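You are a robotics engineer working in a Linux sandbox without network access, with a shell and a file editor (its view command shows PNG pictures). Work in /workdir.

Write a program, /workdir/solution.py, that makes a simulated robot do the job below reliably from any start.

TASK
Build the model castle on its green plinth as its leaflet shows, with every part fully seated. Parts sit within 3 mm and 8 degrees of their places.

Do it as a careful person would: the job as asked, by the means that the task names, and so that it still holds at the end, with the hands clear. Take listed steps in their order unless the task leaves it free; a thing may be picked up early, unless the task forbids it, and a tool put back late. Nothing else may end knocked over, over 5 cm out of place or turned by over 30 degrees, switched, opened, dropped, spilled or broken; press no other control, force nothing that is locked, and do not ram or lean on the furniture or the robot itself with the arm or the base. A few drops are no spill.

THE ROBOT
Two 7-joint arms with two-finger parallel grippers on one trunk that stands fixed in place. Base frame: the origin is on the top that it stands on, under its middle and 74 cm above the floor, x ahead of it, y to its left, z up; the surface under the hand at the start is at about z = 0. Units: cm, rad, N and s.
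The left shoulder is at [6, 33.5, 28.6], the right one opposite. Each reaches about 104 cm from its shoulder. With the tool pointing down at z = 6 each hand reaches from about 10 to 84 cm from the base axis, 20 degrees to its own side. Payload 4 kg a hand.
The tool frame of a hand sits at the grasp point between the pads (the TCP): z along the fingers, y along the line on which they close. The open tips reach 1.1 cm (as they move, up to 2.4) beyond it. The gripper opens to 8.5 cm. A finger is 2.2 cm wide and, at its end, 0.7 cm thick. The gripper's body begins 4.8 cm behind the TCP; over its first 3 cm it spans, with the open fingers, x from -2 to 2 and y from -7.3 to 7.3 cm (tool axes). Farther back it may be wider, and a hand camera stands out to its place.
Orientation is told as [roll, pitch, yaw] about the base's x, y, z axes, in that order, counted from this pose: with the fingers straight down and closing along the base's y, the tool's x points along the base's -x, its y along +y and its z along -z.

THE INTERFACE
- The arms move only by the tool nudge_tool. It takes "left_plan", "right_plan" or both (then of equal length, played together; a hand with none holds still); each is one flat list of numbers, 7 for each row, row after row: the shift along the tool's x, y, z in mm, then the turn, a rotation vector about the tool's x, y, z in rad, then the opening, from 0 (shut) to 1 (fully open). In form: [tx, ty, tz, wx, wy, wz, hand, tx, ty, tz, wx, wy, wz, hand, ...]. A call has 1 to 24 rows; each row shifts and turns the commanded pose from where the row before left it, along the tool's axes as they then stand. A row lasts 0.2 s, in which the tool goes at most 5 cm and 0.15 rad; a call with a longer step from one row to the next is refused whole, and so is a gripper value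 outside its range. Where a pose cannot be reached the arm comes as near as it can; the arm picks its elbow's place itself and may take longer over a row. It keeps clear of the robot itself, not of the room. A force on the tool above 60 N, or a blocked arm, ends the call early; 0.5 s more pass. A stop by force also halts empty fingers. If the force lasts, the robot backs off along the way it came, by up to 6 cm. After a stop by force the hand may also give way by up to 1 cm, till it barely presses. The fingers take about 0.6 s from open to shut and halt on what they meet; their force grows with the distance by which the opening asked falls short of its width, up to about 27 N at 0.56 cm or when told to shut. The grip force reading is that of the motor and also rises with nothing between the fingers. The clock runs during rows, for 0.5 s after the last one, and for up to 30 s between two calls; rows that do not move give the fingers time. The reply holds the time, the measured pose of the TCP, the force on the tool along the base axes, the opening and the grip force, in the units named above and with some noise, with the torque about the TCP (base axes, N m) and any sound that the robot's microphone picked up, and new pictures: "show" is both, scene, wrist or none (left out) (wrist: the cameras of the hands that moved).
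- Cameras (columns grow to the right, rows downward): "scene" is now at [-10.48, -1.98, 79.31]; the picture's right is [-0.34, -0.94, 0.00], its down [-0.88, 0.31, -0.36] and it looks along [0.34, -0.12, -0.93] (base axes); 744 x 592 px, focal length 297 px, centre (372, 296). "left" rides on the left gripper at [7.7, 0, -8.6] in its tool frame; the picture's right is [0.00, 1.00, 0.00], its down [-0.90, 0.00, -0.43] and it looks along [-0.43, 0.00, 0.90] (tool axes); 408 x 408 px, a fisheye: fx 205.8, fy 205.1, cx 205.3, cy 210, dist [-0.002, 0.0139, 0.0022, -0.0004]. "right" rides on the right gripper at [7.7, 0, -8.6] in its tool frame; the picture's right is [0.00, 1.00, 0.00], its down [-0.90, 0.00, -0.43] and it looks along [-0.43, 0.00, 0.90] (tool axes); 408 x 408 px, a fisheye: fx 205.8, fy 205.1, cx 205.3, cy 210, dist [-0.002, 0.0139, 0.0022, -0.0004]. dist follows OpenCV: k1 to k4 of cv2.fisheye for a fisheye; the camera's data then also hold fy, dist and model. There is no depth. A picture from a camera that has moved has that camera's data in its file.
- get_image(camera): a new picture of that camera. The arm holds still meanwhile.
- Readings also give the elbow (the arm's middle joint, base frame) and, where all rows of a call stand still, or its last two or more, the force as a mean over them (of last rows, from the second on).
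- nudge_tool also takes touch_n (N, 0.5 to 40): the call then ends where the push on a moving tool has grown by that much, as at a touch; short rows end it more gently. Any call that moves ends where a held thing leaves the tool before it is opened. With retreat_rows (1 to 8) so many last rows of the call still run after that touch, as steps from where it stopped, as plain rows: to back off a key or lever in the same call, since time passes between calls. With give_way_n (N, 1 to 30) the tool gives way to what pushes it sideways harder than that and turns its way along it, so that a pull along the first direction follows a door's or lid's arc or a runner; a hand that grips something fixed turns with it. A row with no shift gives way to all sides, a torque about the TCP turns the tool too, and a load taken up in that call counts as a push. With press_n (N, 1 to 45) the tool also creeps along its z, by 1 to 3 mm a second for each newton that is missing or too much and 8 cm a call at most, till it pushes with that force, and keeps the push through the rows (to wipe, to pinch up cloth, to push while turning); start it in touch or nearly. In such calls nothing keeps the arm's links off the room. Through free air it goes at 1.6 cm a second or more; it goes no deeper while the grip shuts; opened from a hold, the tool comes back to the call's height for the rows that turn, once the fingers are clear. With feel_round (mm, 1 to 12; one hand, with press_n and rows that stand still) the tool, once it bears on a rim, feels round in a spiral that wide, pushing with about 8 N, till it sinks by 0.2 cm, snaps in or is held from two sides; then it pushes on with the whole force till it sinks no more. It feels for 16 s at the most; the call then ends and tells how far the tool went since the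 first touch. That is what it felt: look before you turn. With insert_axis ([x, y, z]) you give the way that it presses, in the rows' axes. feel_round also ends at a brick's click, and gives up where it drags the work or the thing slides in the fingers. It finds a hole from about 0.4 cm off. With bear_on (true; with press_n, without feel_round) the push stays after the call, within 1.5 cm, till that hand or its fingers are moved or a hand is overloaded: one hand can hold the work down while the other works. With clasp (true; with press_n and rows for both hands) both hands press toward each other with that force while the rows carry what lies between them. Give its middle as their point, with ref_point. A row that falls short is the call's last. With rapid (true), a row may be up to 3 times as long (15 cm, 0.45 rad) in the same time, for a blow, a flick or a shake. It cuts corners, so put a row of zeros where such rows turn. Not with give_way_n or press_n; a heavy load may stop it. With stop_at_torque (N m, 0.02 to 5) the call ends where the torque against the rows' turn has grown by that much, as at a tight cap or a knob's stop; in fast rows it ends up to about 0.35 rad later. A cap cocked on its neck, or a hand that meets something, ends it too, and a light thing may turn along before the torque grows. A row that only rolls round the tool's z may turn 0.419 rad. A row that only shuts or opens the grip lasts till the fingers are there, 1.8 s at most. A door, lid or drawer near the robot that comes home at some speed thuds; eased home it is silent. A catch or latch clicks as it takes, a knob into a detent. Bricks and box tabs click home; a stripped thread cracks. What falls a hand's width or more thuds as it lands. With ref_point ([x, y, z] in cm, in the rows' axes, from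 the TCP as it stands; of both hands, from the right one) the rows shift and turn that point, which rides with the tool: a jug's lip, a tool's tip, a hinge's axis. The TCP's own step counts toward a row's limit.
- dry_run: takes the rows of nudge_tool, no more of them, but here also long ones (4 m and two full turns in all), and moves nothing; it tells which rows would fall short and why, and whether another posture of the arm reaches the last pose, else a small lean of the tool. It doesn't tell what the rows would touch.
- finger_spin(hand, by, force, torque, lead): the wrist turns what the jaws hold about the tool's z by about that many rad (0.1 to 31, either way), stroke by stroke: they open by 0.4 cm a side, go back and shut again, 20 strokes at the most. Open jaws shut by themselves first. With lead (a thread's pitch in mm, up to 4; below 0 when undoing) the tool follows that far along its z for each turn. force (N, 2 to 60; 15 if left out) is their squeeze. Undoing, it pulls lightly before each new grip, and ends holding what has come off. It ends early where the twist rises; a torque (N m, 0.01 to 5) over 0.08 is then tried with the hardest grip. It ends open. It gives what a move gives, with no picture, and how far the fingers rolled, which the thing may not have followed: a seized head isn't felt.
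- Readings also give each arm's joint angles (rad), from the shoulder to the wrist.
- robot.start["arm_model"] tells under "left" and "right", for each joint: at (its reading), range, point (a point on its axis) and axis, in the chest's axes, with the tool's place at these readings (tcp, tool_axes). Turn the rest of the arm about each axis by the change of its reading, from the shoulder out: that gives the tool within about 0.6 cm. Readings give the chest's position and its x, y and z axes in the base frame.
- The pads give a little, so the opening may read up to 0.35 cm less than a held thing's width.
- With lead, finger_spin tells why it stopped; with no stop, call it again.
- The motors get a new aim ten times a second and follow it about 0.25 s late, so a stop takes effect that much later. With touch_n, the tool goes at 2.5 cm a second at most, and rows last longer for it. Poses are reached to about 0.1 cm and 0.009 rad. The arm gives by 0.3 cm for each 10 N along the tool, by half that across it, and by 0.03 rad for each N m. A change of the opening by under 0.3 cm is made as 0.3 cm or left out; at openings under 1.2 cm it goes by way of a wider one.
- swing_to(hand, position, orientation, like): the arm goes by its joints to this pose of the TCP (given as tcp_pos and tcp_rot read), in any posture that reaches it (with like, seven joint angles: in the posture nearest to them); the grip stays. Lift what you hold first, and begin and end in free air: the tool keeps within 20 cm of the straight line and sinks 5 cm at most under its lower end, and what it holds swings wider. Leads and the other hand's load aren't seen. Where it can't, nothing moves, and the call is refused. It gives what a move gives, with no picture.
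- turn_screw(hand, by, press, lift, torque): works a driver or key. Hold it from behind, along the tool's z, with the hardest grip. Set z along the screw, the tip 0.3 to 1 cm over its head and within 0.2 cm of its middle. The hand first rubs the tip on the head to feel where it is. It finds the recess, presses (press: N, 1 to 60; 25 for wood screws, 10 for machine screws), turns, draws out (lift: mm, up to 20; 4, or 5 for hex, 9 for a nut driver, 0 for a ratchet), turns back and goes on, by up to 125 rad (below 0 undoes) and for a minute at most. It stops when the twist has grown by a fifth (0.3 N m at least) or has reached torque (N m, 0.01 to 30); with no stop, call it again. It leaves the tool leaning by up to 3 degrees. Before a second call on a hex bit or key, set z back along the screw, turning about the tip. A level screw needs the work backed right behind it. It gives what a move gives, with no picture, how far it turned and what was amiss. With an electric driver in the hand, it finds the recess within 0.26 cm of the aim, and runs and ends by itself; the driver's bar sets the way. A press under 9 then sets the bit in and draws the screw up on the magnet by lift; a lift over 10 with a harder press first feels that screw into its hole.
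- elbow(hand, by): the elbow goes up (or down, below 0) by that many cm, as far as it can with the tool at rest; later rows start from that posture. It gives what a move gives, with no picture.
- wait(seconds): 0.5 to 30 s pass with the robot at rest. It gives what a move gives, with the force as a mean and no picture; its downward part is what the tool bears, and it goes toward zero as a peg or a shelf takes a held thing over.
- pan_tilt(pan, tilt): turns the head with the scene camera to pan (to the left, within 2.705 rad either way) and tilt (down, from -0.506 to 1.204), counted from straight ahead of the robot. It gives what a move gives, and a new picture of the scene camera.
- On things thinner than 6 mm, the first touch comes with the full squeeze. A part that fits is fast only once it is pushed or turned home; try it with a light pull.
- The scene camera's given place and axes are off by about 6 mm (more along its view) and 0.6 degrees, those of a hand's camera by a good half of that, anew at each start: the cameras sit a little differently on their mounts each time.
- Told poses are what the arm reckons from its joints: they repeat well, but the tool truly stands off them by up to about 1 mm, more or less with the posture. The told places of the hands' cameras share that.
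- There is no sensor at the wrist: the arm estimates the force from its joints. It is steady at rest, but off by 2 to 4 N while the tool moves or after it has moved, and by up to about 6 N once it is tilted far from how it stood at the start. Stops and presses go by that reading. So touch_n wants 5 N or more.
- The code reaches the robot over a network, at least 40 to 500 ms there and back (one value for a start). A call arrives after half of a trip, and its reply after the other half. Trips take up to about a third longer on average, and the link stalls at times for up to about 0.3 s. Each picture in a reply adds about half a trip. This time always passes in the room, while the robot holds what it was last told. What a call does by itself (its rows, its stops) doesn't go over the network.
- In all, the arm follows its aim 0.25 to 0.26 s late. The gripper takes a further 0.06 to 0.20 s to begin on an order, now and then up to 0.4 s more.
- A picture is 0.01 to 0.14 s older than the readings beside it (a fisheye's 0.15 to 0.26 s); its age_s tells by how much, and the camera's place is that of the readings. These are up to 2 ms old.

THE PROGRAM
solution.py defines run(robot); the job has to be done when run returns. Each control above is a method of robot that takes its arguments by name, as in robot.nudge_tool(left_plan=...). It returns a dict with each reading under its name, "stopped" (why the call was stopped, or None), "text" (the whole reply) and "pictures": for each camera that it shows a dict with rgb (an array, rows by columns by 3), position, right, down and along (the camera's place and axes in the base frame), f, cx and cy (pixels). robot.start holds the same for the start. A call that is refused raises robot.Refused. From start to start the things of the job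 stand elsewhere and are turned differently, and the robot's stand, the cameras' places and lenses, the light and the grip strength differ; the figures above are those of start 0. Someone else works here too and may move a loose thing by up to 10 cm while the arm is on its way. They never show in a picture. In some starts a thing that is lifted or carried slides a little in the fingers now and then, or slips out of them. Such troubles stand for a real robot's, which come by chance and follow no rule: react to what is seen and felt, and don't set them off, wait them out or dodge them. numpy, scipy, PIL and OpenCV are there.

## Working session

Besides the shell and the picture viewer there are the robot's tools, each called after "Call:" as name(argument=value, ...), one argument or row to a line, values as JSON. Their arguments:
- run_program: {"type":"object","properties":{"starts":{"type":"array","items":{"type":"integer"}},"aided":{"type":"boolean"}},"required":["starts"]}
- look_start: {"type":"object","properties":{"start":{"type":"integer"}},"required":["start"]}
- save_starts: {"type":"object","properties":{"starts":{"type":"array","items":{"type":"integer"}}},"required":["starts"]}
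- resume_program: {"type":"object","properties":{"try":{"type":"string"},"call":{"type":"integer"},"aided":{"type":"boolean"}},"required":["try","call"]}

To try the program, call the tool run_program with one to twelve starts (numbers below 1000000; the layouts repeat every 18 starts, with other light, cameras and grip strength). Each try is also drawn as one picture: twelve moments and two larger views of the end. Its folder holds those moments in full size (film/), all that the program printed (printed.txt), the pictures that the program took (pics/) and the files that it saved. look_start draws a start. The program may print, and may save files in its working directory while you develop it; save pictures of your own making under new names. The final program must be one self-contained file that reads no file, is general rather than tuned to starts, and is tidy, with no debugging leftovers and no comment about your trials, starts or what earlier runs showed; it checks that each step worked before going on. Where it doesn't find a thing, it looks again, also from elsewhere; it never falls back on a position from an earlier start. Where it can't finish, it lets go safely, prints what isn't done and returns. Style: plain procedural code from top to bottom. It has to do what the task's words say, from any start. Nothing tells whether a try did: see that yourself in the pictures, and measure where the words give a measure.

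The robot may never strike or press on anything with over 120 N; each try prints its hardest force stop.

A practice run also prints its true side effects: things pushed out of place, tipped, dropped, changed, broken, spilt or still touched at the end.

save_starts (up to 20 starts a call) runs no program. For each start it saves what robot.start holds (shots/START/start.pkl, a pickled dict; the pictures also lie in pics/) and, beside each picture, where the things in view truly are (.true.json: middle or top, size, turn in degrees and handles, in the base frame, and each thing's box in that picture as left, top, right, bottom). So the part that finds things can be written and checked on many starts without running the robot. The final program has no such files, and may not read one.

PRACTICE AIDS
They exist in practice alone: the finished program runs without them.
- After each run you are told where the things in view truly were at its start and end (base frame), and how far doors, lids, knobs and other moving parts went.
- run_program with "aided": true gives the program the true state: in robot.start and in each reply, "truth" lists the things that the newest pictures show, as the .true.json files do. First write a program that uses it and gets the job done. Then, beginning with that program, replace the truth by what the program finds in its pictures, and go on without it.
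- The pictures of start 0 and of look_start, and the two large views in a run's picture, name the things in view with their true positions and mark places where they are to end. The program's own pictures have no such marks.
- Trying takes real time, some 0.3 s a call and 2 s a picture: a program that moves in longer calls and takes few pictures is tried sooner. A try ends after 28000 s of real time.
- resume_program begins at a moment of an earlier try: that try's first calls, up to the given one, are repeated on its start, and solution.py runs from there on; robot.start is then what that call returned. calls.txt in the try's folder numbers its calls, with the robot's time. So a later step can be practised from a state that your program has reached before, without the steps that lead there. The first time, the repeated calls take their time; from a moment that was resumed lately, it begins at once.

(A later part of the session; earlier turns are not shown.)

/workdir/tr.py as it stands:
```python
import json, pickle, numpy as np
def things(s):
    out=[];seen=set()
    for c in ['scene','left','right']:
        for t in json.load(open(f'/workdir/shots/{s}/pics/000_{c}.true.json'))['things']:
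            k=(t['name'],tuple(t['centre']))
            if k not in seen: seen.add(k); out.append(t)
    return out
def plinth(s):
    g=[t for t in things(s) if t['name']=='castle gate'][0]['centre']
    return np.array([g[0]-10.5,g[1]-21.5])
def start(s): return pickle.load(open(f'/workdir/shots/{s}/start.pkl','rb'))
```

```bash
cd /workdir && wc -l src/*.py && cat build.py dev.py devinit.py solution.py
```

```text
   89 src/00_head.py
  183 src/10_shapes.py
  195 src/20_edges.py
  290 src/30_finding.py
  329 src/40_arm.py
  105 src/50_looking.py
  212 src/60_planning.py
  264 src/70_handling.py
  108 src/90_main.py
 1775 total
import glob,sys
def source(skip=()):
    return ''.join(l for f in sorted(glob.glob('/workdir/src/*.py')) for l in open(f) if not l.strip().startswith('dbg('))
def load(g,skip=()):
    g.setdefault('dbg',lambda *a: None)
    for f in sorted(glob.glob('/workdir/src/*.py')):
        if not any(s in f for s in skip): exec(compile(open(f).read(),f,'exec'),g)
if __name__=='__main__':
    open('/workdir/solution.py','w').write(source().rstrip()+'\n')
"""Logging proxy for the robot (development only)."""
import pickle, os, time
class Log:
    def __init__(s, robot, verbose=False):
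        s._r=robot; s.start=robot.start; s.Refused=robot.Refused; s.log=[]; s.verbose=verbose
        s._f=open('log.pkl','wb'); s.n=0
        pickle.dump(('start',{},{k:v for k,v in robot.start.items() if k!='pictures'}),s._f)
    def __getattr__(s,name):
        f=getattr(s._r,name)
        def call(**kw):
            s.n+=1
            try: r=f(**kw)
            except s.Refused as e:
                pickle.dump((name,kw,{'refused':str(e)}),s._f); s._f.flush(); print('  [%d] REFUSED'%s.n,name,str(e)[:300]); raise
            pickle.dump((name,kw,{k:v for k,v in r.items() if k!='pictures'}),s._f); s._f.flush()
            return r
        return call
def read(run):
    out=[]
    with open(run+'/log.pkl','rb') as f:
        while True:
            try: out.append(pickle.load(f))
            except EOFError: return out
from tr import things as _things, plinth as _plinth
import pickle
TRUE={'short castle wall':'short wall','long castle wall':'long wall','castle keep':'keep','castle gate':'gate','portcullis':'portcullis','gatehouse top':'gatehouse top','grey tower foot':'tower foot','white turret':'turret','blue turret roof':'roof','keep battlement':'battlement','red flag':'flag'}
REF=pickle.load(open('/workdir/cache/ref.pkl','rb'))
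def dev_start(robot, s, parts=True):
    begin(robot)
    p=_plinth(s); S.plinth=shift(p[0],p[1],2.2)@turn(z=-np.pi/2)
    S.leaflet=S.plinth@shift(0,22.5,-2.2)@turn(x=-0.468)
    if parts: S.parts=[Record(name=n,pose=p,shape=SHAPES[n]) for n,p in REF[s]]
import sys,os; sys.path.insert(0,'/workdir')
import build, dev, pickle; build.load(globals())
def run(robot):
    import time; t=time.time()
    s=int(os.getcwd().split('start')[-1]); robot=dev.Log(robot); begin(robot); V=survey(); print('real',time.time()-t,len(V))
    for v in V: del v.smooth
    pickle.dump((V,{k:v for k,v in vars(S).items() if k!='robot' and k!='reading'}),open('/workdir/cache/survey%d.pkl'%(s%18),'wb'))
```

```bash
cd /workdir && cat src/00_head.py src/10_shapes.py
```

```text
"""Builds the model castle on its plinth, step by step as the leaflet shows.

Lengths are in cm, angles in rad, poses are 4 x 4 matrices in the base frame.
"""
from collections import Counter
from functools import cache
from itertools import islice, product
from types import SimpleNamespace as Record

import cv2
import numpy as np
from scipy import ndimage
from scipy.optimize import LinearConstraint, linprog, milp
from scipy.spatial import cKDTree
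from scipy.spatial.transform import Rotation

HANDS = ("left", "right")
OTHER = {"left": "right", "right": "left"}
SIDE = {"left": 1, "right": -1}
UP = np.array([0.0, 0.0, 1.0])

S = Record()  # the robot and all that is known about the room


class Trouble(Exception):
    """A step did not go as planned."""


# ---------------------------------------------------------------- poses

def shift(x=0.0, y=0.0, z=0.0):
    pose = np.eye(4)
    pose[:3, 3] = x, y, z
    return pose


def turn(x=0.0, y=0.0, z=0.0):
    pose = np.eye(4)
    pose[:3, :3] = cv2.Rodrigues(np.array([x, y, z], float))[0]
    return pose


def frame(x_axis, y_axis, z_axis, origin):
    pose = np.eye(4)
    pose[:3] = np.array([x_axis, y_axis, z_axis, origin]).T
    return pose


def inv(pose):
    return frame(*pose[:3, :3], -pose[:3, 3] @ pose[:3, :3])


def apply(pose, points):
    return np.asarray(points, float) @ pose[:3, :3].T + pose[:3, 3]


def rotvec(pose):
    return Rotation.from_matrix(pose[:3, :3]).as_rotvec()


def norm(vectors):
    return np.linalg.norm(vectors, axis=-1)


def unit(vectors):
    return vectors / (norm(vectors)[..., None] + 1e-12)


def wrap(angle, period=2 * np.pi):
    return (angle + period / 2) % period - period / 2


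def swing(a, b):
    """The rotation vector of the shortest turn from direction a to direction b."""
    axis = np.cross(a, b)
    if norm(axis) < 1e-6 and a @ b < 0:
        axis = np.cross(a, [0.6, 0.7, 0.4]) * 1e-6
    return unit(axis) * np.arctan2(norm(axis), a @ b)


def turned(pose, vector):
    """The pose turned about its own origin by a rotation vector in base axes."""
    return shift(*pose[:3, 3]) @ turn(*vector) @ shift(*-pose[:3, 3]) @ pose


def pointing_down(position, yaw=0.0):
    return shift(*position) @ turn(z=yaw) @ turn(y=np.pi)


# ---------------------------------------------------------------- shapes
# A shape is made of solids that are added or cut away in turn. Its origin is the middle of its
# underside. A solid is a square or round column, given by its levels: (z, length, width).

VOXEL = 0.1


def column(*levels, at=(0, 0), round=False, cut=False, pose=np.eye(4)):
    return Record(levels=np.array(levels, float), pose=shift(*at) @ pose, round=round, cut=cut)


def block(length, width, bottom, top, **options):
    return column((bottom, length, width), (top, length, width), **options)


def drum(*levels, **options):
    return column(*[(z, diameter, diameter) for z, diameter in levels], round=True, **options)


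def merlons(places, length, width, bottom, rows=(0,), height=0.6):
    return [block(length, width, bottom, bottom + height, at=(x, y)) for x in places for y in rows]


def inside(solids, points):
    result = np.zeros(points.shape[:-1], bool)
    for solid in solids:
        x, y, z = np.moveaxis(apply(inv(solid.pose), points), -1, 0)
        heights, lengths, widths = solid.levels.T
        u, v = 2 * x / np.interp(z, heights, lengths), 2 * y / np.interp(z, heights, widths)
        within = np.hypot(u, v) if solid.round else np.maximum(abs(u), abs(v))
        result[(within < 1) & (z > heights[0]) & (z < heights[-1])] = not solid.cut
    return result


def sharp_edges(solids, step):
    """Points along the real edges of a shape, with each edge's direction and its way out."""
    ends = []
    for solid in solids:
        if solid.round:
            angles = np.linspace(0, 2 * np.pi, max(8, int(np.pi * solid.levels[:, 1].max() / step)) + 1)
            outline = np.c_[np.cos(angles), np.sin(angles)] / (1 + np.cos(angles[1] / 2)) * 2
        else:
            outline = np.array([(1, 1), (-1, 1), (-1, -1), (1, -1), (1, 1)])
        rings = [apply(solid.pose, np.c_[outline * size / 2, np.full(len(outline), z)]) for z, *size in solid.levels]
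        ends += [pair for ring in rings for pair in zip(ring, ring[1:])]
        if not solid.round:
            ends += [pair for low, high in zip(rings, rings[1:]) for pair in zip(low[1:], high[1:])]
    points, along = [], []
    for a, b in ends:
        if norm(b - a) > 0.12:
            count = max(1, round(norm(b - a) / step))
            points += [a + (b - a) * (k + 0.5) / count for k in range(count)]
            along += [unit(b - a)] * count
    points, along = np.array(points), np.array(along)
    across = unit(np.cross(along, [0.31, 0.52, 0.8]))
    angles = np.linspace(0, 2 * np.pi, 24, endpoint=False)[:, None, None]
    probes = np.cos(angles) * across + np.sin(angles) * np.cross(along, across)
    filled = inside(solids, points + 0.08 * probes)
    share, out = filled.mean(0), -unit((probes * filled[..., None]).sum(0))
    real = (share > 0.05) & (share < 0.95) & (abs(share - 0.5) > 0.07)
    real[[pair[1] for pair in cKDTree(points).query_pairs(0.03)]] = False
    return points[real], along[real], out[real]


def round_sides(solids, step):
    """Heights on the round solids that stand on the shape's axis, with radius and its slope."""
    sides = []
    for solid in solids:
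        if solid.round and not solid.cut and np.allclose(solid.pose, np.eye(4)):
            for (z0, d0, _), (z1, d1, _) in zip(solid.levels, solid.levels[1:]):
                count = round((z1 - z0) / step)
                sides += [(z0 + (z1 - z0) * s, (d0 + (d1 - d0) * s) / 2, (d1 - d0) / (z1 - z0) / 2)
                          for s in (np.arange(count) + 0.5) / max(count, 1)]
    return np.array(sides).reshape(-1, 3)


def make_shape(solids, step=0.3, **facts):
    corners = np.vstack([apply(s.pose, [(length / 2 * x, width / 2 * y, z) for x in (-1, 1) for y in (-1, 1)])
                         for s in solids if not s.cut for z, length, width in s.levels])
    bounds = np.c_[corners.min(0), corners.max(0)]
    cells = np.stack(np.meshgrid(*[np.arange(a - VOXEL / 2, b + VOXEL, VOXEL) for a, b in bounds], indexing="ij"), -1)
    voxels = inside(solids, cells.astype(np.float32))
    surface = cells[voxels & ~ndimage.binary_erosion(voxels)]
    skin = surface[np.unique(np.round(surface / 0.4), axis=0, return_index=True)[1]]
    edges = sharp_edges(solids, step)
    return Record(solids=solids, bounds=bounds, middle=bounds.mean(1), voxels=voxels, edges=edges,
                  sides=round_sides(solids, step), skin=np.vstack([skin, edges[0]]), **facts)


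def wall(length, count):
    merlon = length / (2 * count - 1)
    return [block(length - 0.3, 1.2, 0, 0.6), block(length, 1.2, 0.6, 4.0),
            *merlons(np.linspace(merlon - length, length - merlon, count) / 2, merlon, 1.2, 4.0)]


def boss(bottom, **options):
    return drum((bottom, 3.1), (bottom + 0.65, 3.1), (bottom + 0.8, 2.8), **options)


ROUND = 24  # the turns that stand for a round part's symmetry
BOARD_MIDDLE, BOARD_SIZE, BOARD_TOP = np.array([0.0, 3.0]), np.array([76.0, 31.0]), 0.9
TABLE_SIZE = np.array([122.0, 84.0])
PLINTH_TOP = 2.2

PLINTH = make_shape([
    block(23, 15, -1.3, 0),
    block(16.88, 1.28, -0.6, 0, at=(0, 5.1), cut=True), block(4.08, 4.08, -0.6, 0, at=(0, 1.2), cut=True),
    block(11.08, 1.68, -0.6, 0, at=(0, -3.6), cut=True),
    *[block(1.28, 4.88, -0.6, 0, at=(x, 1.6), cut=True) for x in (-8, 8)],
    *[boss(0, at=(x, -3.6)) for x in (-8, 8)]], step=0.4)

LEAFLET = make_shape([block(42, 0.1, 0, 30.2)], step=1.0)
LEAFLET_LEAN = 0.468

# The ways in which a part can rest, as turns from upright.
UPRIGHT, ON_FACE, ON_END, ON_HEAD = np.eye(4), turn(x=np.pi / 2), turn(y=np.pi / 2), turn(x=np.pi)
X, Y, Z = range(3)

# turns: how many times a part looks the same in a full turn; pinches: axes and widths to hold it by.
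SHAPES = {
    "short wall": make_shape(
        wall(5.1, 4), colour="grey", turns=2,
        rests=(UPRIGHT, ON_FACE, ON_END, ON_HEAD), pinches=((Y, 1.2), (X, 5.1), (Z, 4.6))),
    "long wall": make_shape(
        wall(17.1, 10), colour="grey", turns=2, rests=(UPRIGHT, ON_FACE, ON_HEAD), pinches=((Y, 1.2), (Z, 4.6))),
    "keep": make_shape(
        [block(4, 4, 0, 7.4), column((7.4, 3, 3), (8.05, 3, 3), (8.2, 2.7, 2.7)),
         *[block(0.4, 0.1, 4.65, 6.15, cut=True, pose=turn(z=k * np.pi / 2) @ shift(y=1.95)) for k in range(4)]],
        colour="grey", turns=4, rests=(UPRIGHT, ON_FACE, ON_HEAD), pinches=((Y, 4.0),)),
    "gate": make_shape(
        [block(11, 1.6, 0, 6), *merlons((-5.17, -3.9, 3.9, 5.17), 0.66, 1.6, 6),
         block(3.3, 1.6, 0, 2.55, cut=True), block(4.3, 0.5, 0, 6, cut=True),
         drum((-0.8, 3.3), (0.8, 3.3), cut=True, pose=shift(z=2.55) @ turn(x=np.pi / 2))],
        colour="grey", turns=2, rests=(UPRIGHT, ON_FACE), pinches=((Y, 1.6), (Z, 6.6))),
    "portcullis": make_shape(
        [block(4.2, 0.4, 0, 7.3), *[block(0.35, 0.4, 0, 0.5, at=(x, 0), cut=True) for x in np.arange(-2.5, 3) * 0.65]],
        colour="black", turns=2, rests=(UPRIGHT, ON_FACE), pinches=((Y, 0.4), (X, 4.2))),
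    "gatehouse top": make_shape(
        [block(6.2, 2.6, 0, 2.5), *merlons(np.linspace(-2.77, 2.77, 5), 0.66, 0.5, 2.5, rows=(-1.05, 1.05)),
         block(6.2, 1.7, 0, 0.8, cut=True), block(4.3, 0.5, 0.8, 2.2, cut=True)],
        colour="white", turns=2, rests=(UPRIGHT, ON_FACE, ON_END, ON_HEAD), pinches=((X, 6.2), (Y, 2.6), (Z, 3.1))),
    "tower foot": make_shape(
        [drum((0, 4.4), (3.6, 4.4)), boss(3.6), drum((0, 3.16), (3, 3.16), cut=True)],
        colour="grey", turns=ROUND, rests=(UPRIGHT, ON_FACE, ON_HEAD), pinches=((Y, 4.4),)),
    "turret": make_shape(
        [drum((0, 4.4), (2.8, 4.4), (3.2, 5), (3.6, 5)), boss(3.6), drum((0, 3.16), (3, 3.16), cut=True)],
        colour="white", turns=ROUND, rests=(UPRIGHT, ON_FACE, ON_HEAD), pinches=((Y, 5.0), (Y, 4.4))),
    "roof": make_shape(
        [drum((0, 4.8), (1, 4.8), (4.2, 0.1)), drum((0, 3.16), (0.9, 3.16), cut=True)],
        colour="blue", turns=ROUND, rests=(UPRIGHT, turn(x=2.2)), pinches=((Y, 4.8),)),
    "battlement": make_shape(
        [block(4.6, 4.6, 0, 1.3), *merlons((-1.97, -0.66, 0.66, 1.97), 0.66, 0.66, 1.3, rows=(-1.97, 1.97)),
         *merlons((-1.97, 1.97), 0.66, 0.66, 1.3, rows=(-0.66, 0.66)), drum((1.3, 1.2), (2.7, 1.2)),
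         drum((1.2, 0.6), (2.7, 0.6), cut=True), block(3.1, 3.1, 0, 0.8, cut=True)],
        colour="white", turns=4, rests=(UPRIGHT, ON_FACE, turn(x=2.75)), pinches=((Y, 4.6),)),
    "flag": make_shape(
        [drum((0, 0.5), (5.3, 0.5)),
         column((0.2, 1.4, 0.1), (2.15, 0.05, 0.1), pose=shift(z=4.6) @ turn(y=np.pi / 2))],
        step=0.2, colour="red", turns=1, rests=(UPRIGHT, ON_FACE), pinches=((Y, 0.5), (X, 0.5))),
}

# Parts that can't stand alone begin in holders.
HOLDERS = {"portcullis": make_shape([block(3.2, 1.6, 0, 1.3)]), "flag": make_shape([block(2.2, 2.2, 0, 1.5)])}

# The leaflet's steps in their order: the part, the earlier step that it goes on (None for the plinth),
# where its underside sits on that, and how far it slides into or over it.
STEPS = [
    ("short wall", None, shift(-8, 1.6, -0.6) @ turn(z=np.pi / 2), 0.6),
    ("short wall", None, shift(8, 1.6, -0.6) @ turn(z=np.pi / 2), 0.6),
    ("long wall", None, shift(0, 5.1, -0.6), 0.6),
    ("keep", None, shift(0, 1.2, -0.6), 0.6),
    ("gate", None, shift(0, -3.6, -0.6), 0.6),
    ("portcullis", 4, shift(), 6.0),
    ("gatehouse top", 4, shift(z=5.2), 2.1),
    ("tower foot", None, shift(-8, -3.6, 0), 0.8),
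    ("tower foot", None, shift(8, -3.6, 0), 0.8),
    ("turret", 7, shift(z=3.6), 0.8),
    ("turret", 8, shift(z=3.6), 0.8),
    ("roof", 9, shift(z=3.6), 0.8),
    ("roof", 10, shift(z=3.6), 0.8),
    ("battlement", 3, shift(z=7.4), 0.8),
    ("flag", 13, shift(z=1.2), 1.5),
]
```

```bash
cd /workdir && cat src/20_edges.py src/50_looking.py
```

```text
# ---------------------------------------------------------------- fitting shapes to pictures

def make_view(picture, camera):
    """A picture with its camera's told pose."""
    told = frame(picture["right"], picture["down"], picture["along"], picture["position"])
    told[:3, :3] = Rotation.from_matrix(told[:3, :3]).as_matrix()
    return Record(rgb=np.asarray(picture["rgb"]), told=told, camera=camera, dist=picture.get("dist"),
                  focal=np.array([picture["f"], picture.get("fy", picture["f"])]),
                  centre=np.array([picture["cx"], picture["cy"]]), blockers=[],
                  smooth=cv2.GaussianBlur(np.asarray(picture["rgb"], np.float32), (0, 0), 0.6))


def camera_pose(view):
    return view.told @ S.mount[view.camera]


def project(view, points):
    local = apply(inv(camera_pose(view)), points)
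    if view.dist is None:
        return local[..., :2] / np.maximum(local[..., 2:], 1e-3) * view.focal + view.centre
    off = np.hypot(local[..., 0], local[..., 1]) + 1e-9
    angle = np.arctan2(off, local[..., 2])
    bent = angle * np.polyval([*view.dist[::-1], 1], np.minimum(angle, 1.6) ** 2)
    return local[..., :2] * (bent / off)[..., None] * view.focal + view.centre


def sample(image, pixels):
    """The image's values at pixels, which may lie between its own."""
    flat = pixels.reshape(-1, 2).astype(np.float32)
    rows = np.resize(flat, (len(flat) // 1024 + 1, 1024, 2))
    values = cv2.remap(image, rows, None, cv2.INTER_LINEAR, borderMode=cv2.BORDER_REPLICATE)
    return values.reshape(-1, *image.shape[2:])[:len(flat)].reshape(pixels.shape[:-1] + image.shape[2:])


def in_picture(view, pixels, margin=4):
    size = np.array(view.rgb.shape[1::-1])
    within = ((pixels > margin) & (pixels < size - margin)).all(-1)
    return within if view.dist is None else within & (norm(pixels - view.centre) < 226 - margin)


def crossing(box, points, eye):
    """Where the lines from points to the eye enter and leave a box, as shares of their length."""
    way = eye - points
    reach = (box.T[:, None] - points) / np.where(abs(way) < 1e-9, 1e-9, way)
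    return np.maximum(reach.min(0).max(-1), 0), np.minimum(reach.max(0).min(-1), 1)


def behind(shape, points, eye):
    """Which points (in the shape's frame) the shape hides from the eye."""
    enter, leave = crossing(shape.bounds, points, eye)
    hidden = enter < leave
    if hidden.any():
        start, way = points[hidden], eye - points[hidden]
        count = int(((leave - enter)[hidden] * norm(way)).max() / 0.15) + 2
        shares = np.linspace(enter[hidden], leave[hidden], count)[..., None]
        cells = ((start + way * shares - shape.bounds[:, 0]) / VOXEL + 1).astype(int)
        cells = np.clip(cells, 0, np.array(shape.voxels.shape) - 1)
        hidden[hidden] = shape.voxels[cells[..., 0], cells[..., 1], cells[..., 2]].any(0)
    return hidden


def outline(shape, eye):
    """The edges and round sides that an eye (in the shape's frame) sees: points and directions."""
    points, along, out = shape.edges
    if len(shape.sides):
        z, radius, slope = np.tile(shape.sides, (2, 1)).T
        cosine = (radius + slope * (eye[2] - z)) / (np.hypot(*eye[:2]) + 1e-9)
        angle = np.arctan2(eye[1], eye[0]) + np.arccos(np.clip(cosine, -1, 1)) * np.repeat([1, -1], len(z) // 2)
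        radial = np.c_[np.cos(angle), np.sin(angle), 0 * angle]
        rim = abs(cosine) < 1
        points = np.vstack([points, (radial * radius[:, None] + UP * z[:, None])[rim]])
        along = np.vstack([along, unit(radial * slope[:, None] + UP)[rim]])
        out = np.vstack([out, unit(radial - UP * slope[:, None])[rim]])
    seen = ~behind(shape, points + 0.11 * out, eye)
    return points[seen], along[seen], out[seen]


def unblocked(view, points, others=()):
    """Which points the view shows, in spite of the hands and of other things (shape, pose)."""
    eye = camera_pose(view)[:3, 3]
    clear = in_picture(view, project(view, points))
    for boxes, pose in view.blockers:
        local, local_eye = apply(inv(pose), points), apply(inv(pose), eye)
        for box in boxes:
            enter, leave = crossing(box, local, local_eye)
            clear &= enter >= leave
    for shape, pose in others:
        clear[clear] = ~behind(shape, apply(inv(pose), points[clear]), apply(inv(pose), eye))
    return clear


def seen_edges(view, shape, pose, others=()):
    points, along, out = outline(shape, apply(inv(pose), camera_pose(view)[:3, 3]))
    clear = unblocked(view, apply(pose, points + 0.11 * out), others)
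    return points[clear], along[clear], out[clear]


def match_edges(view, pose, edges, reach):
    """Looks across each edge for the picture's nearest strong edge, up to reach pixels away.

    Gives the points, how each moves across its edge in the picture when it moves in space
    (pixels per cm), the offset of what was found (pixels) and the weight of that find.
    """
    points = apply(pose, edges[0])
    pixels = project(view, points)
    rates = np.stack([project(view, points + axis) - pixels for axis in np.eye(3) * 0.01], 1) * 100
    along = np.einsum("ni,nij->nj", edges[1] @ pose[:3, :3].T, rates)
    length, along = norm(along), unit(along)
    across = along[:, ::-1] * (1, -1)
    offsets = np.arange(-reach - 1, reach + 1.1, 0.5)
    spots = pixels[:, None] + across[:, None] * offsets[:, None]
    profile = sum(sample(view.smooth, spots + along[:, None] * k) for k in (-1, 0, 1)) / 3
    slope = norm(profile[:, 2:] - profile[:, :-2]) / (norm(profile[:, 1:-1]) + 90)
    left, middle, right = slope[:, :-2], slope[:, 1:-1], slope[:, 2:]
    places = offsets[2:-2] + 0.25 * (right - left) / np.maximum(2 * middle - left - right, 1e-6)
    merit = ((middle > left) & (middle >= right)) * middle / (middle + 0.03) / (1 + (offsets[2:-2] / reach * 1.5) ** 2)
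    best = np.arange(len(points)), merit.argmax(1)
    weight = (merit[best] > 0) * middle[best] ** 2 / (middle[best] ** 2 + 0.02 ** 2) * np.minimum(length / 8, 1)
    return points, np.einsum("nij,nj->ni", rates, across), np.where(weight > 0, places[best], 0), weight


def twist_rows(points, rates, origin):
    return np.hstack([rates, np.cross(points - origin, rates)])


def robust(offsets, scale):
    return 1 / (1 + (offsets / scale) ** 2) ** 2


def solve(rows, offsets, weights, spread, pull, scale):
    """A robust least-squares step; spread and pull are the prior's widths and where its middle lies."""
    step = np.zeros(rows.shape[1])
    for k in range(4):
        weighted = rows.T * weights * robust(offsets - rows @ step, scale * (1 if k else 2))
        stiffness = weighted @ rows + np.diag(np.asarray(spread) ** -2.0)
        step = np.linalg.solve(stiffness, weighted @ offsets + pull * np.asarray(spread) ** -2.0)
    return step, stiffness


def fit_pose(shape, pose, views, spread, reaches, others=(), prior=None, axes=np.eye(3)):
    """Fits a shape's pose to the edges in views.

    spread is how far it may shift and turn from the prior along the axes (columns). The result's
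    support is the share of its edges that the pictures confirm.
    """
    prior = pose if prior is None else prior
    both = np.kron(np.eye(2), axes)
    support, stiffness, edges = 0.0, np.eye(6), None
    for k, reach in enumerate(reaches):
        if k % 2 == 0:
            edges = [seen_edges(view, shape, pose, others) for view in views]
        found = [match_edges(view, pose, e, reach) for view, e in zip(views, edges) if len(e[0])]
        if not found:
            break
        points, rates, offsets, weights = (np.concatenate(a) for a in zip(*found))
        middle = apply(pose, shape.middle)
        rows = twist_rows(points, rates, middle) @ both
        pull = np.r_[apply(prior, shape.middle) - middle, rotvec(prior @ inv(pose))] @ both
        step, stiffness = solve(rows, offsets, weights, spread, pull, max(reach / 3, 0.7))
        support = (weights * robust(offsets - rows @ step, 1.2)).sum() / (len(weights) + 10)
        step = both @ step
        pose = shift(*middle + step[:3]) @ turn(*step[3:]) @ shift(*-middle) @ pose
    return Record(pose=pose, support=support, error=np.sqrt(np.diag(np.linalg.inv(stiffness))))


def calibrate(views, reaches=(9, 9, 5, 5, 3, 2, 2)):
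    """Finds the plinth's exact pose and how each camera really sits on its mount."""
    cameras = list(S.mount)
    spread = np.r_[3, 3, 0.03, 0.001, 0.001, 0.1, np.tile([0.3, 0.3, 0.5, 0.008, 0.008, 0.008], len(cameras)),
                   np.tile([0.04] * 3 + [0.001] * 3, len(views))]
    for reach in reaches:
        rows, offsets, weights = [], [], []
        for k, view in enumerate(views):
            points, along, out = seen_edges(view, PLINTH, S.plinth)
            top = abs(points[:, 2]) < 0.01
            if top.sum() < 30:
                continue
            points, rates, offset, weight = match_edges(view, S.plinth, (points[top], along[top]), reach)
            camera = camera_pose(view)
            by_camera = -twist_rows(apply(inv(camera), points), rates @ camera[:3, :3], 0)
            row = np.zeros((len(points), 1 + len(cameras) + len(views), 6))
            row[:, 0] = twist_rows(points, rates, S.plinth[:3, 3])
            row[:, 1 + cameras.index(view.camera)] = row[:, 1 + len(cameras) + k] = by_camera
            rows.append(row.reshape(len(points), -1)), offsets.append(offset), weights.append(weight)
        pull = np.zeros((1 + len(cameras) + len(views), 6))
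        pull[0, 2:5] = PLINTH_TOP - S.plinth[2, 3], *swing(S.plinth[:3, 2], UP)[:2]
        pull[1:1 + len(cameras)] = [-np.r_[S.mount[c][:3, 3], rotvec(S.mount[c])] for c in cameras]
        rows, offsets, weights = np.vstack(rows), np.concatenate(offsets), np.concatenate(weights)
        step = solve(rows, offsets, weights, spread, pull.ravel(), max(reach / 3, 0.7))[0]
        support = np.average(robust(offsets - rows @ step, 1.2), weights=weights)
        step = step.reshape(-1, 6)
        S.plinth = shift(*step[0, :3]) @ turned(S.plinth, step[0, 3:])
        for camera, change in zip(cameras, step[1:]):
            S.mount[camera] = S.mount[camera] @ shift(*change[:3]) @ turn(*change[3:])
    return support


# ---------------------------------------------------------------- looking

CLEAR_VIEW = 0.23  # from the tool's z to the middle of what a hand's camera sees beside the fingers
FIXED_BOXES = np.array([[(2, 10), (29, 37), (0, 33)], [(2, 10), (-37, -29), (0, 33)],
                        [(-12, 8.5), (-2.6, 2.6), (5, 10.5)], [(-4, 4), (-4, 4), (0, 5)]])


def arm_blockers(hand, own_camera):
    """An arm as boxes that block a camera's view."""
    boxes = hand_boxes(opening(hand))
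    points = arm_pose(hand, joints_of(hand))[1]
    ends = [points[1], points[3], points[5], apply(tool(hand), [0, 0, -19])]
    links = [(np.array([[(-4.5, 4.5), (-4.5, 4.5), (-4, norm(b - a) + 4)]]), shift(*a) @ turn(*swing(UP, unit(b - a))))
             for a, b in zip(ends, ends[1:])]
    return [(boxes[:-2], tool(hand)), links[0]] if own_camera else [(boxes, tool(hand)), *links]


def photograph(camera):
    """A new view, which knows what of the robot stood in its way."""
    view = make_view(S.robot.get_image(camera=camera)["pictures"][camera], camera)
    view.blockers = [(FIXED_BOXES, np.eye(4))] + [b for hand in HANDS for b in arm_blockers(hand, hand == camera)]
    return view


def overview(pans):
    """Views of the head camera."""
    views = []
    for pan in pans:
        S.reading = S.robot.pan_tilt(pan=pan, tilt=1.2)
        views.append(photograph("scene"))
    return views


def look_from(hand, eye, target, rolls=np.arange(12) * np.pi / 6):
    """Takes a hand's camera to eye, turned to target; gives its view, or None if it can't get there."""
    aim = turn(*swing(-UP, unit(target - eye)))
    goals = [aim @ pointing_down((0, 0, 0), roll) @ turn(y=CLEAR_VIEW) for roll in rolls]
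    goals = [shift(*eye - apply(goal, S.camera_place[hand])) @ goal for goal in goals]
    points, boxes = obstacles(hand), hand_boxes(opening(hand))
    tree = cKDTree(points)
    for goal in sorted(goals, key=lambda goal: norm(rotvec(inv(S.command[hand]) @ goal))):
        if min(box_gap(boxes, goal, points), ground_gap(boxes, goal)) > 2.9 and reach(hand, goal, tree):
            path = find_route(hand, goal)
            if path and play(hand, path):
                return photograph(hand)
    return None


def find_plinth(views):
    """The plinth's rough pose: where its outline best fits the green in the views; None if nowhere."""
    spots = np.stack(np.meshgrid(np.arange(0, 70, 0.4), np.arange(-55, 55, 0.4), PLINTH_TOP, indexing="ij"), -1)
    flat = spots.reshape(-1, 3)
    seen = np.array([unblocked(view, flat) for view in views])
    green = np.array([tints(sample(view.smooth, project(view, flat)))[:, 1] > 0.25 for view in views])
    votes = (((green - 0.5) * seen).sum(0) / (seen.sum(0) + 0.1)).reshape(spots.shape[:2])
    around = np.stack(np.meshgrid(*[np.arange(-42, 43) * 0.4] * 2, 0, indexing="ij"), -1)[:, :, 0]
    best = Record(score=0.3, pose=None)
    for yaw in np.arange(-0.6, 0.61, 0.03) - np.pi / 2:
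        beyond = (abs(apply(turn(z=-yaw), around)[..., :2]) - PLINTH.bounds[:2, 1]).max(-1)
        pattern = np.where(beyond < 0, 1.0, np.where(beyond < 2, -1.0, 0.0))
        scores = cv2.filter2D(votes, -1, pattern).ravel() * 2 / abs(pattern).sum()
        if scores.max() > best.score:
            best = Record(score=scores.max(), pose=shift(*flat[scores.argmax()]) @ turn(z=yaw))
    return best.pose


def find_leaflet(views):
    """The leaflet's pose; it leans on its stand somewhere behind the board."""
    spread, from_head = (2, 2, 0.003, 0.01, 0.001, 0.05), [view for view in views if view.camera == "scene"]
    fits = [fit_pose(LEAFLET, S.plinth @ shift(u, v, -PLINTH_TOP) @ turn(x=-LEAFLET_LEAN), from_head, spread, (10, 10, 6, 4))
            for u in np.arange(-9, 10, 3) for v in (20, 23, 26)]
    return fit_pose(LEAFLET, max(fits, key=lambda fit: fit.support).pose, views, spread, (12, 8, 5, 3)).pose


def on_table(u, v, z):
    """A point given along the plinth's right and back, and over the table."""
    return apply(S.plinth, (u, v, z - PLINTH_TOP))


def view_plinth(hand):
    """Views of the plinth from three sides."""
    views = [look_from(hand, on_table(7 * np.sin(roll), -6 * np.cos(roll), 23), S.plinth[:3, 3], (roll,))
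             for roll in SIDE[hand] * np.array([0.3, 1.7, 3.1])]
    return [view for view in views if view]


def view_table(offset=0.0, height=26.0):
    """Views from a grid over the table, each from the hand that can get there."""
    across, back = np.arange(-49, 50, 14) + offset, np.arange(-24, 25, 12) + offset / 2
    spots = [on_table(u, v, 0) for k, u in enumerate(across) for v in back[::1 if k % 2 else -1]]
    views = []
    for hand, reach_over, slant in (("left", 0, 0), ("right", 30, 0), ("right", 0, 1), ("left", 30, 0), ("left", 0, 1)):
        park(OTHER[hand])
        for spot in [p for p in spots if SIDE[hand] * p[1] > -reach_over]:
            away = spot - (6, SIDE[hand] * 33, 0)
            if slant and norm(away) > 25:
                continue
            eye = spot + UP * height + slant * 14 * unit(away + (8, 0, 0))
            view = look_from(hand, eye, spot)
            if view:
                views.append(view)
                spots = [p for p in spots if p is not spot]
    return views
```

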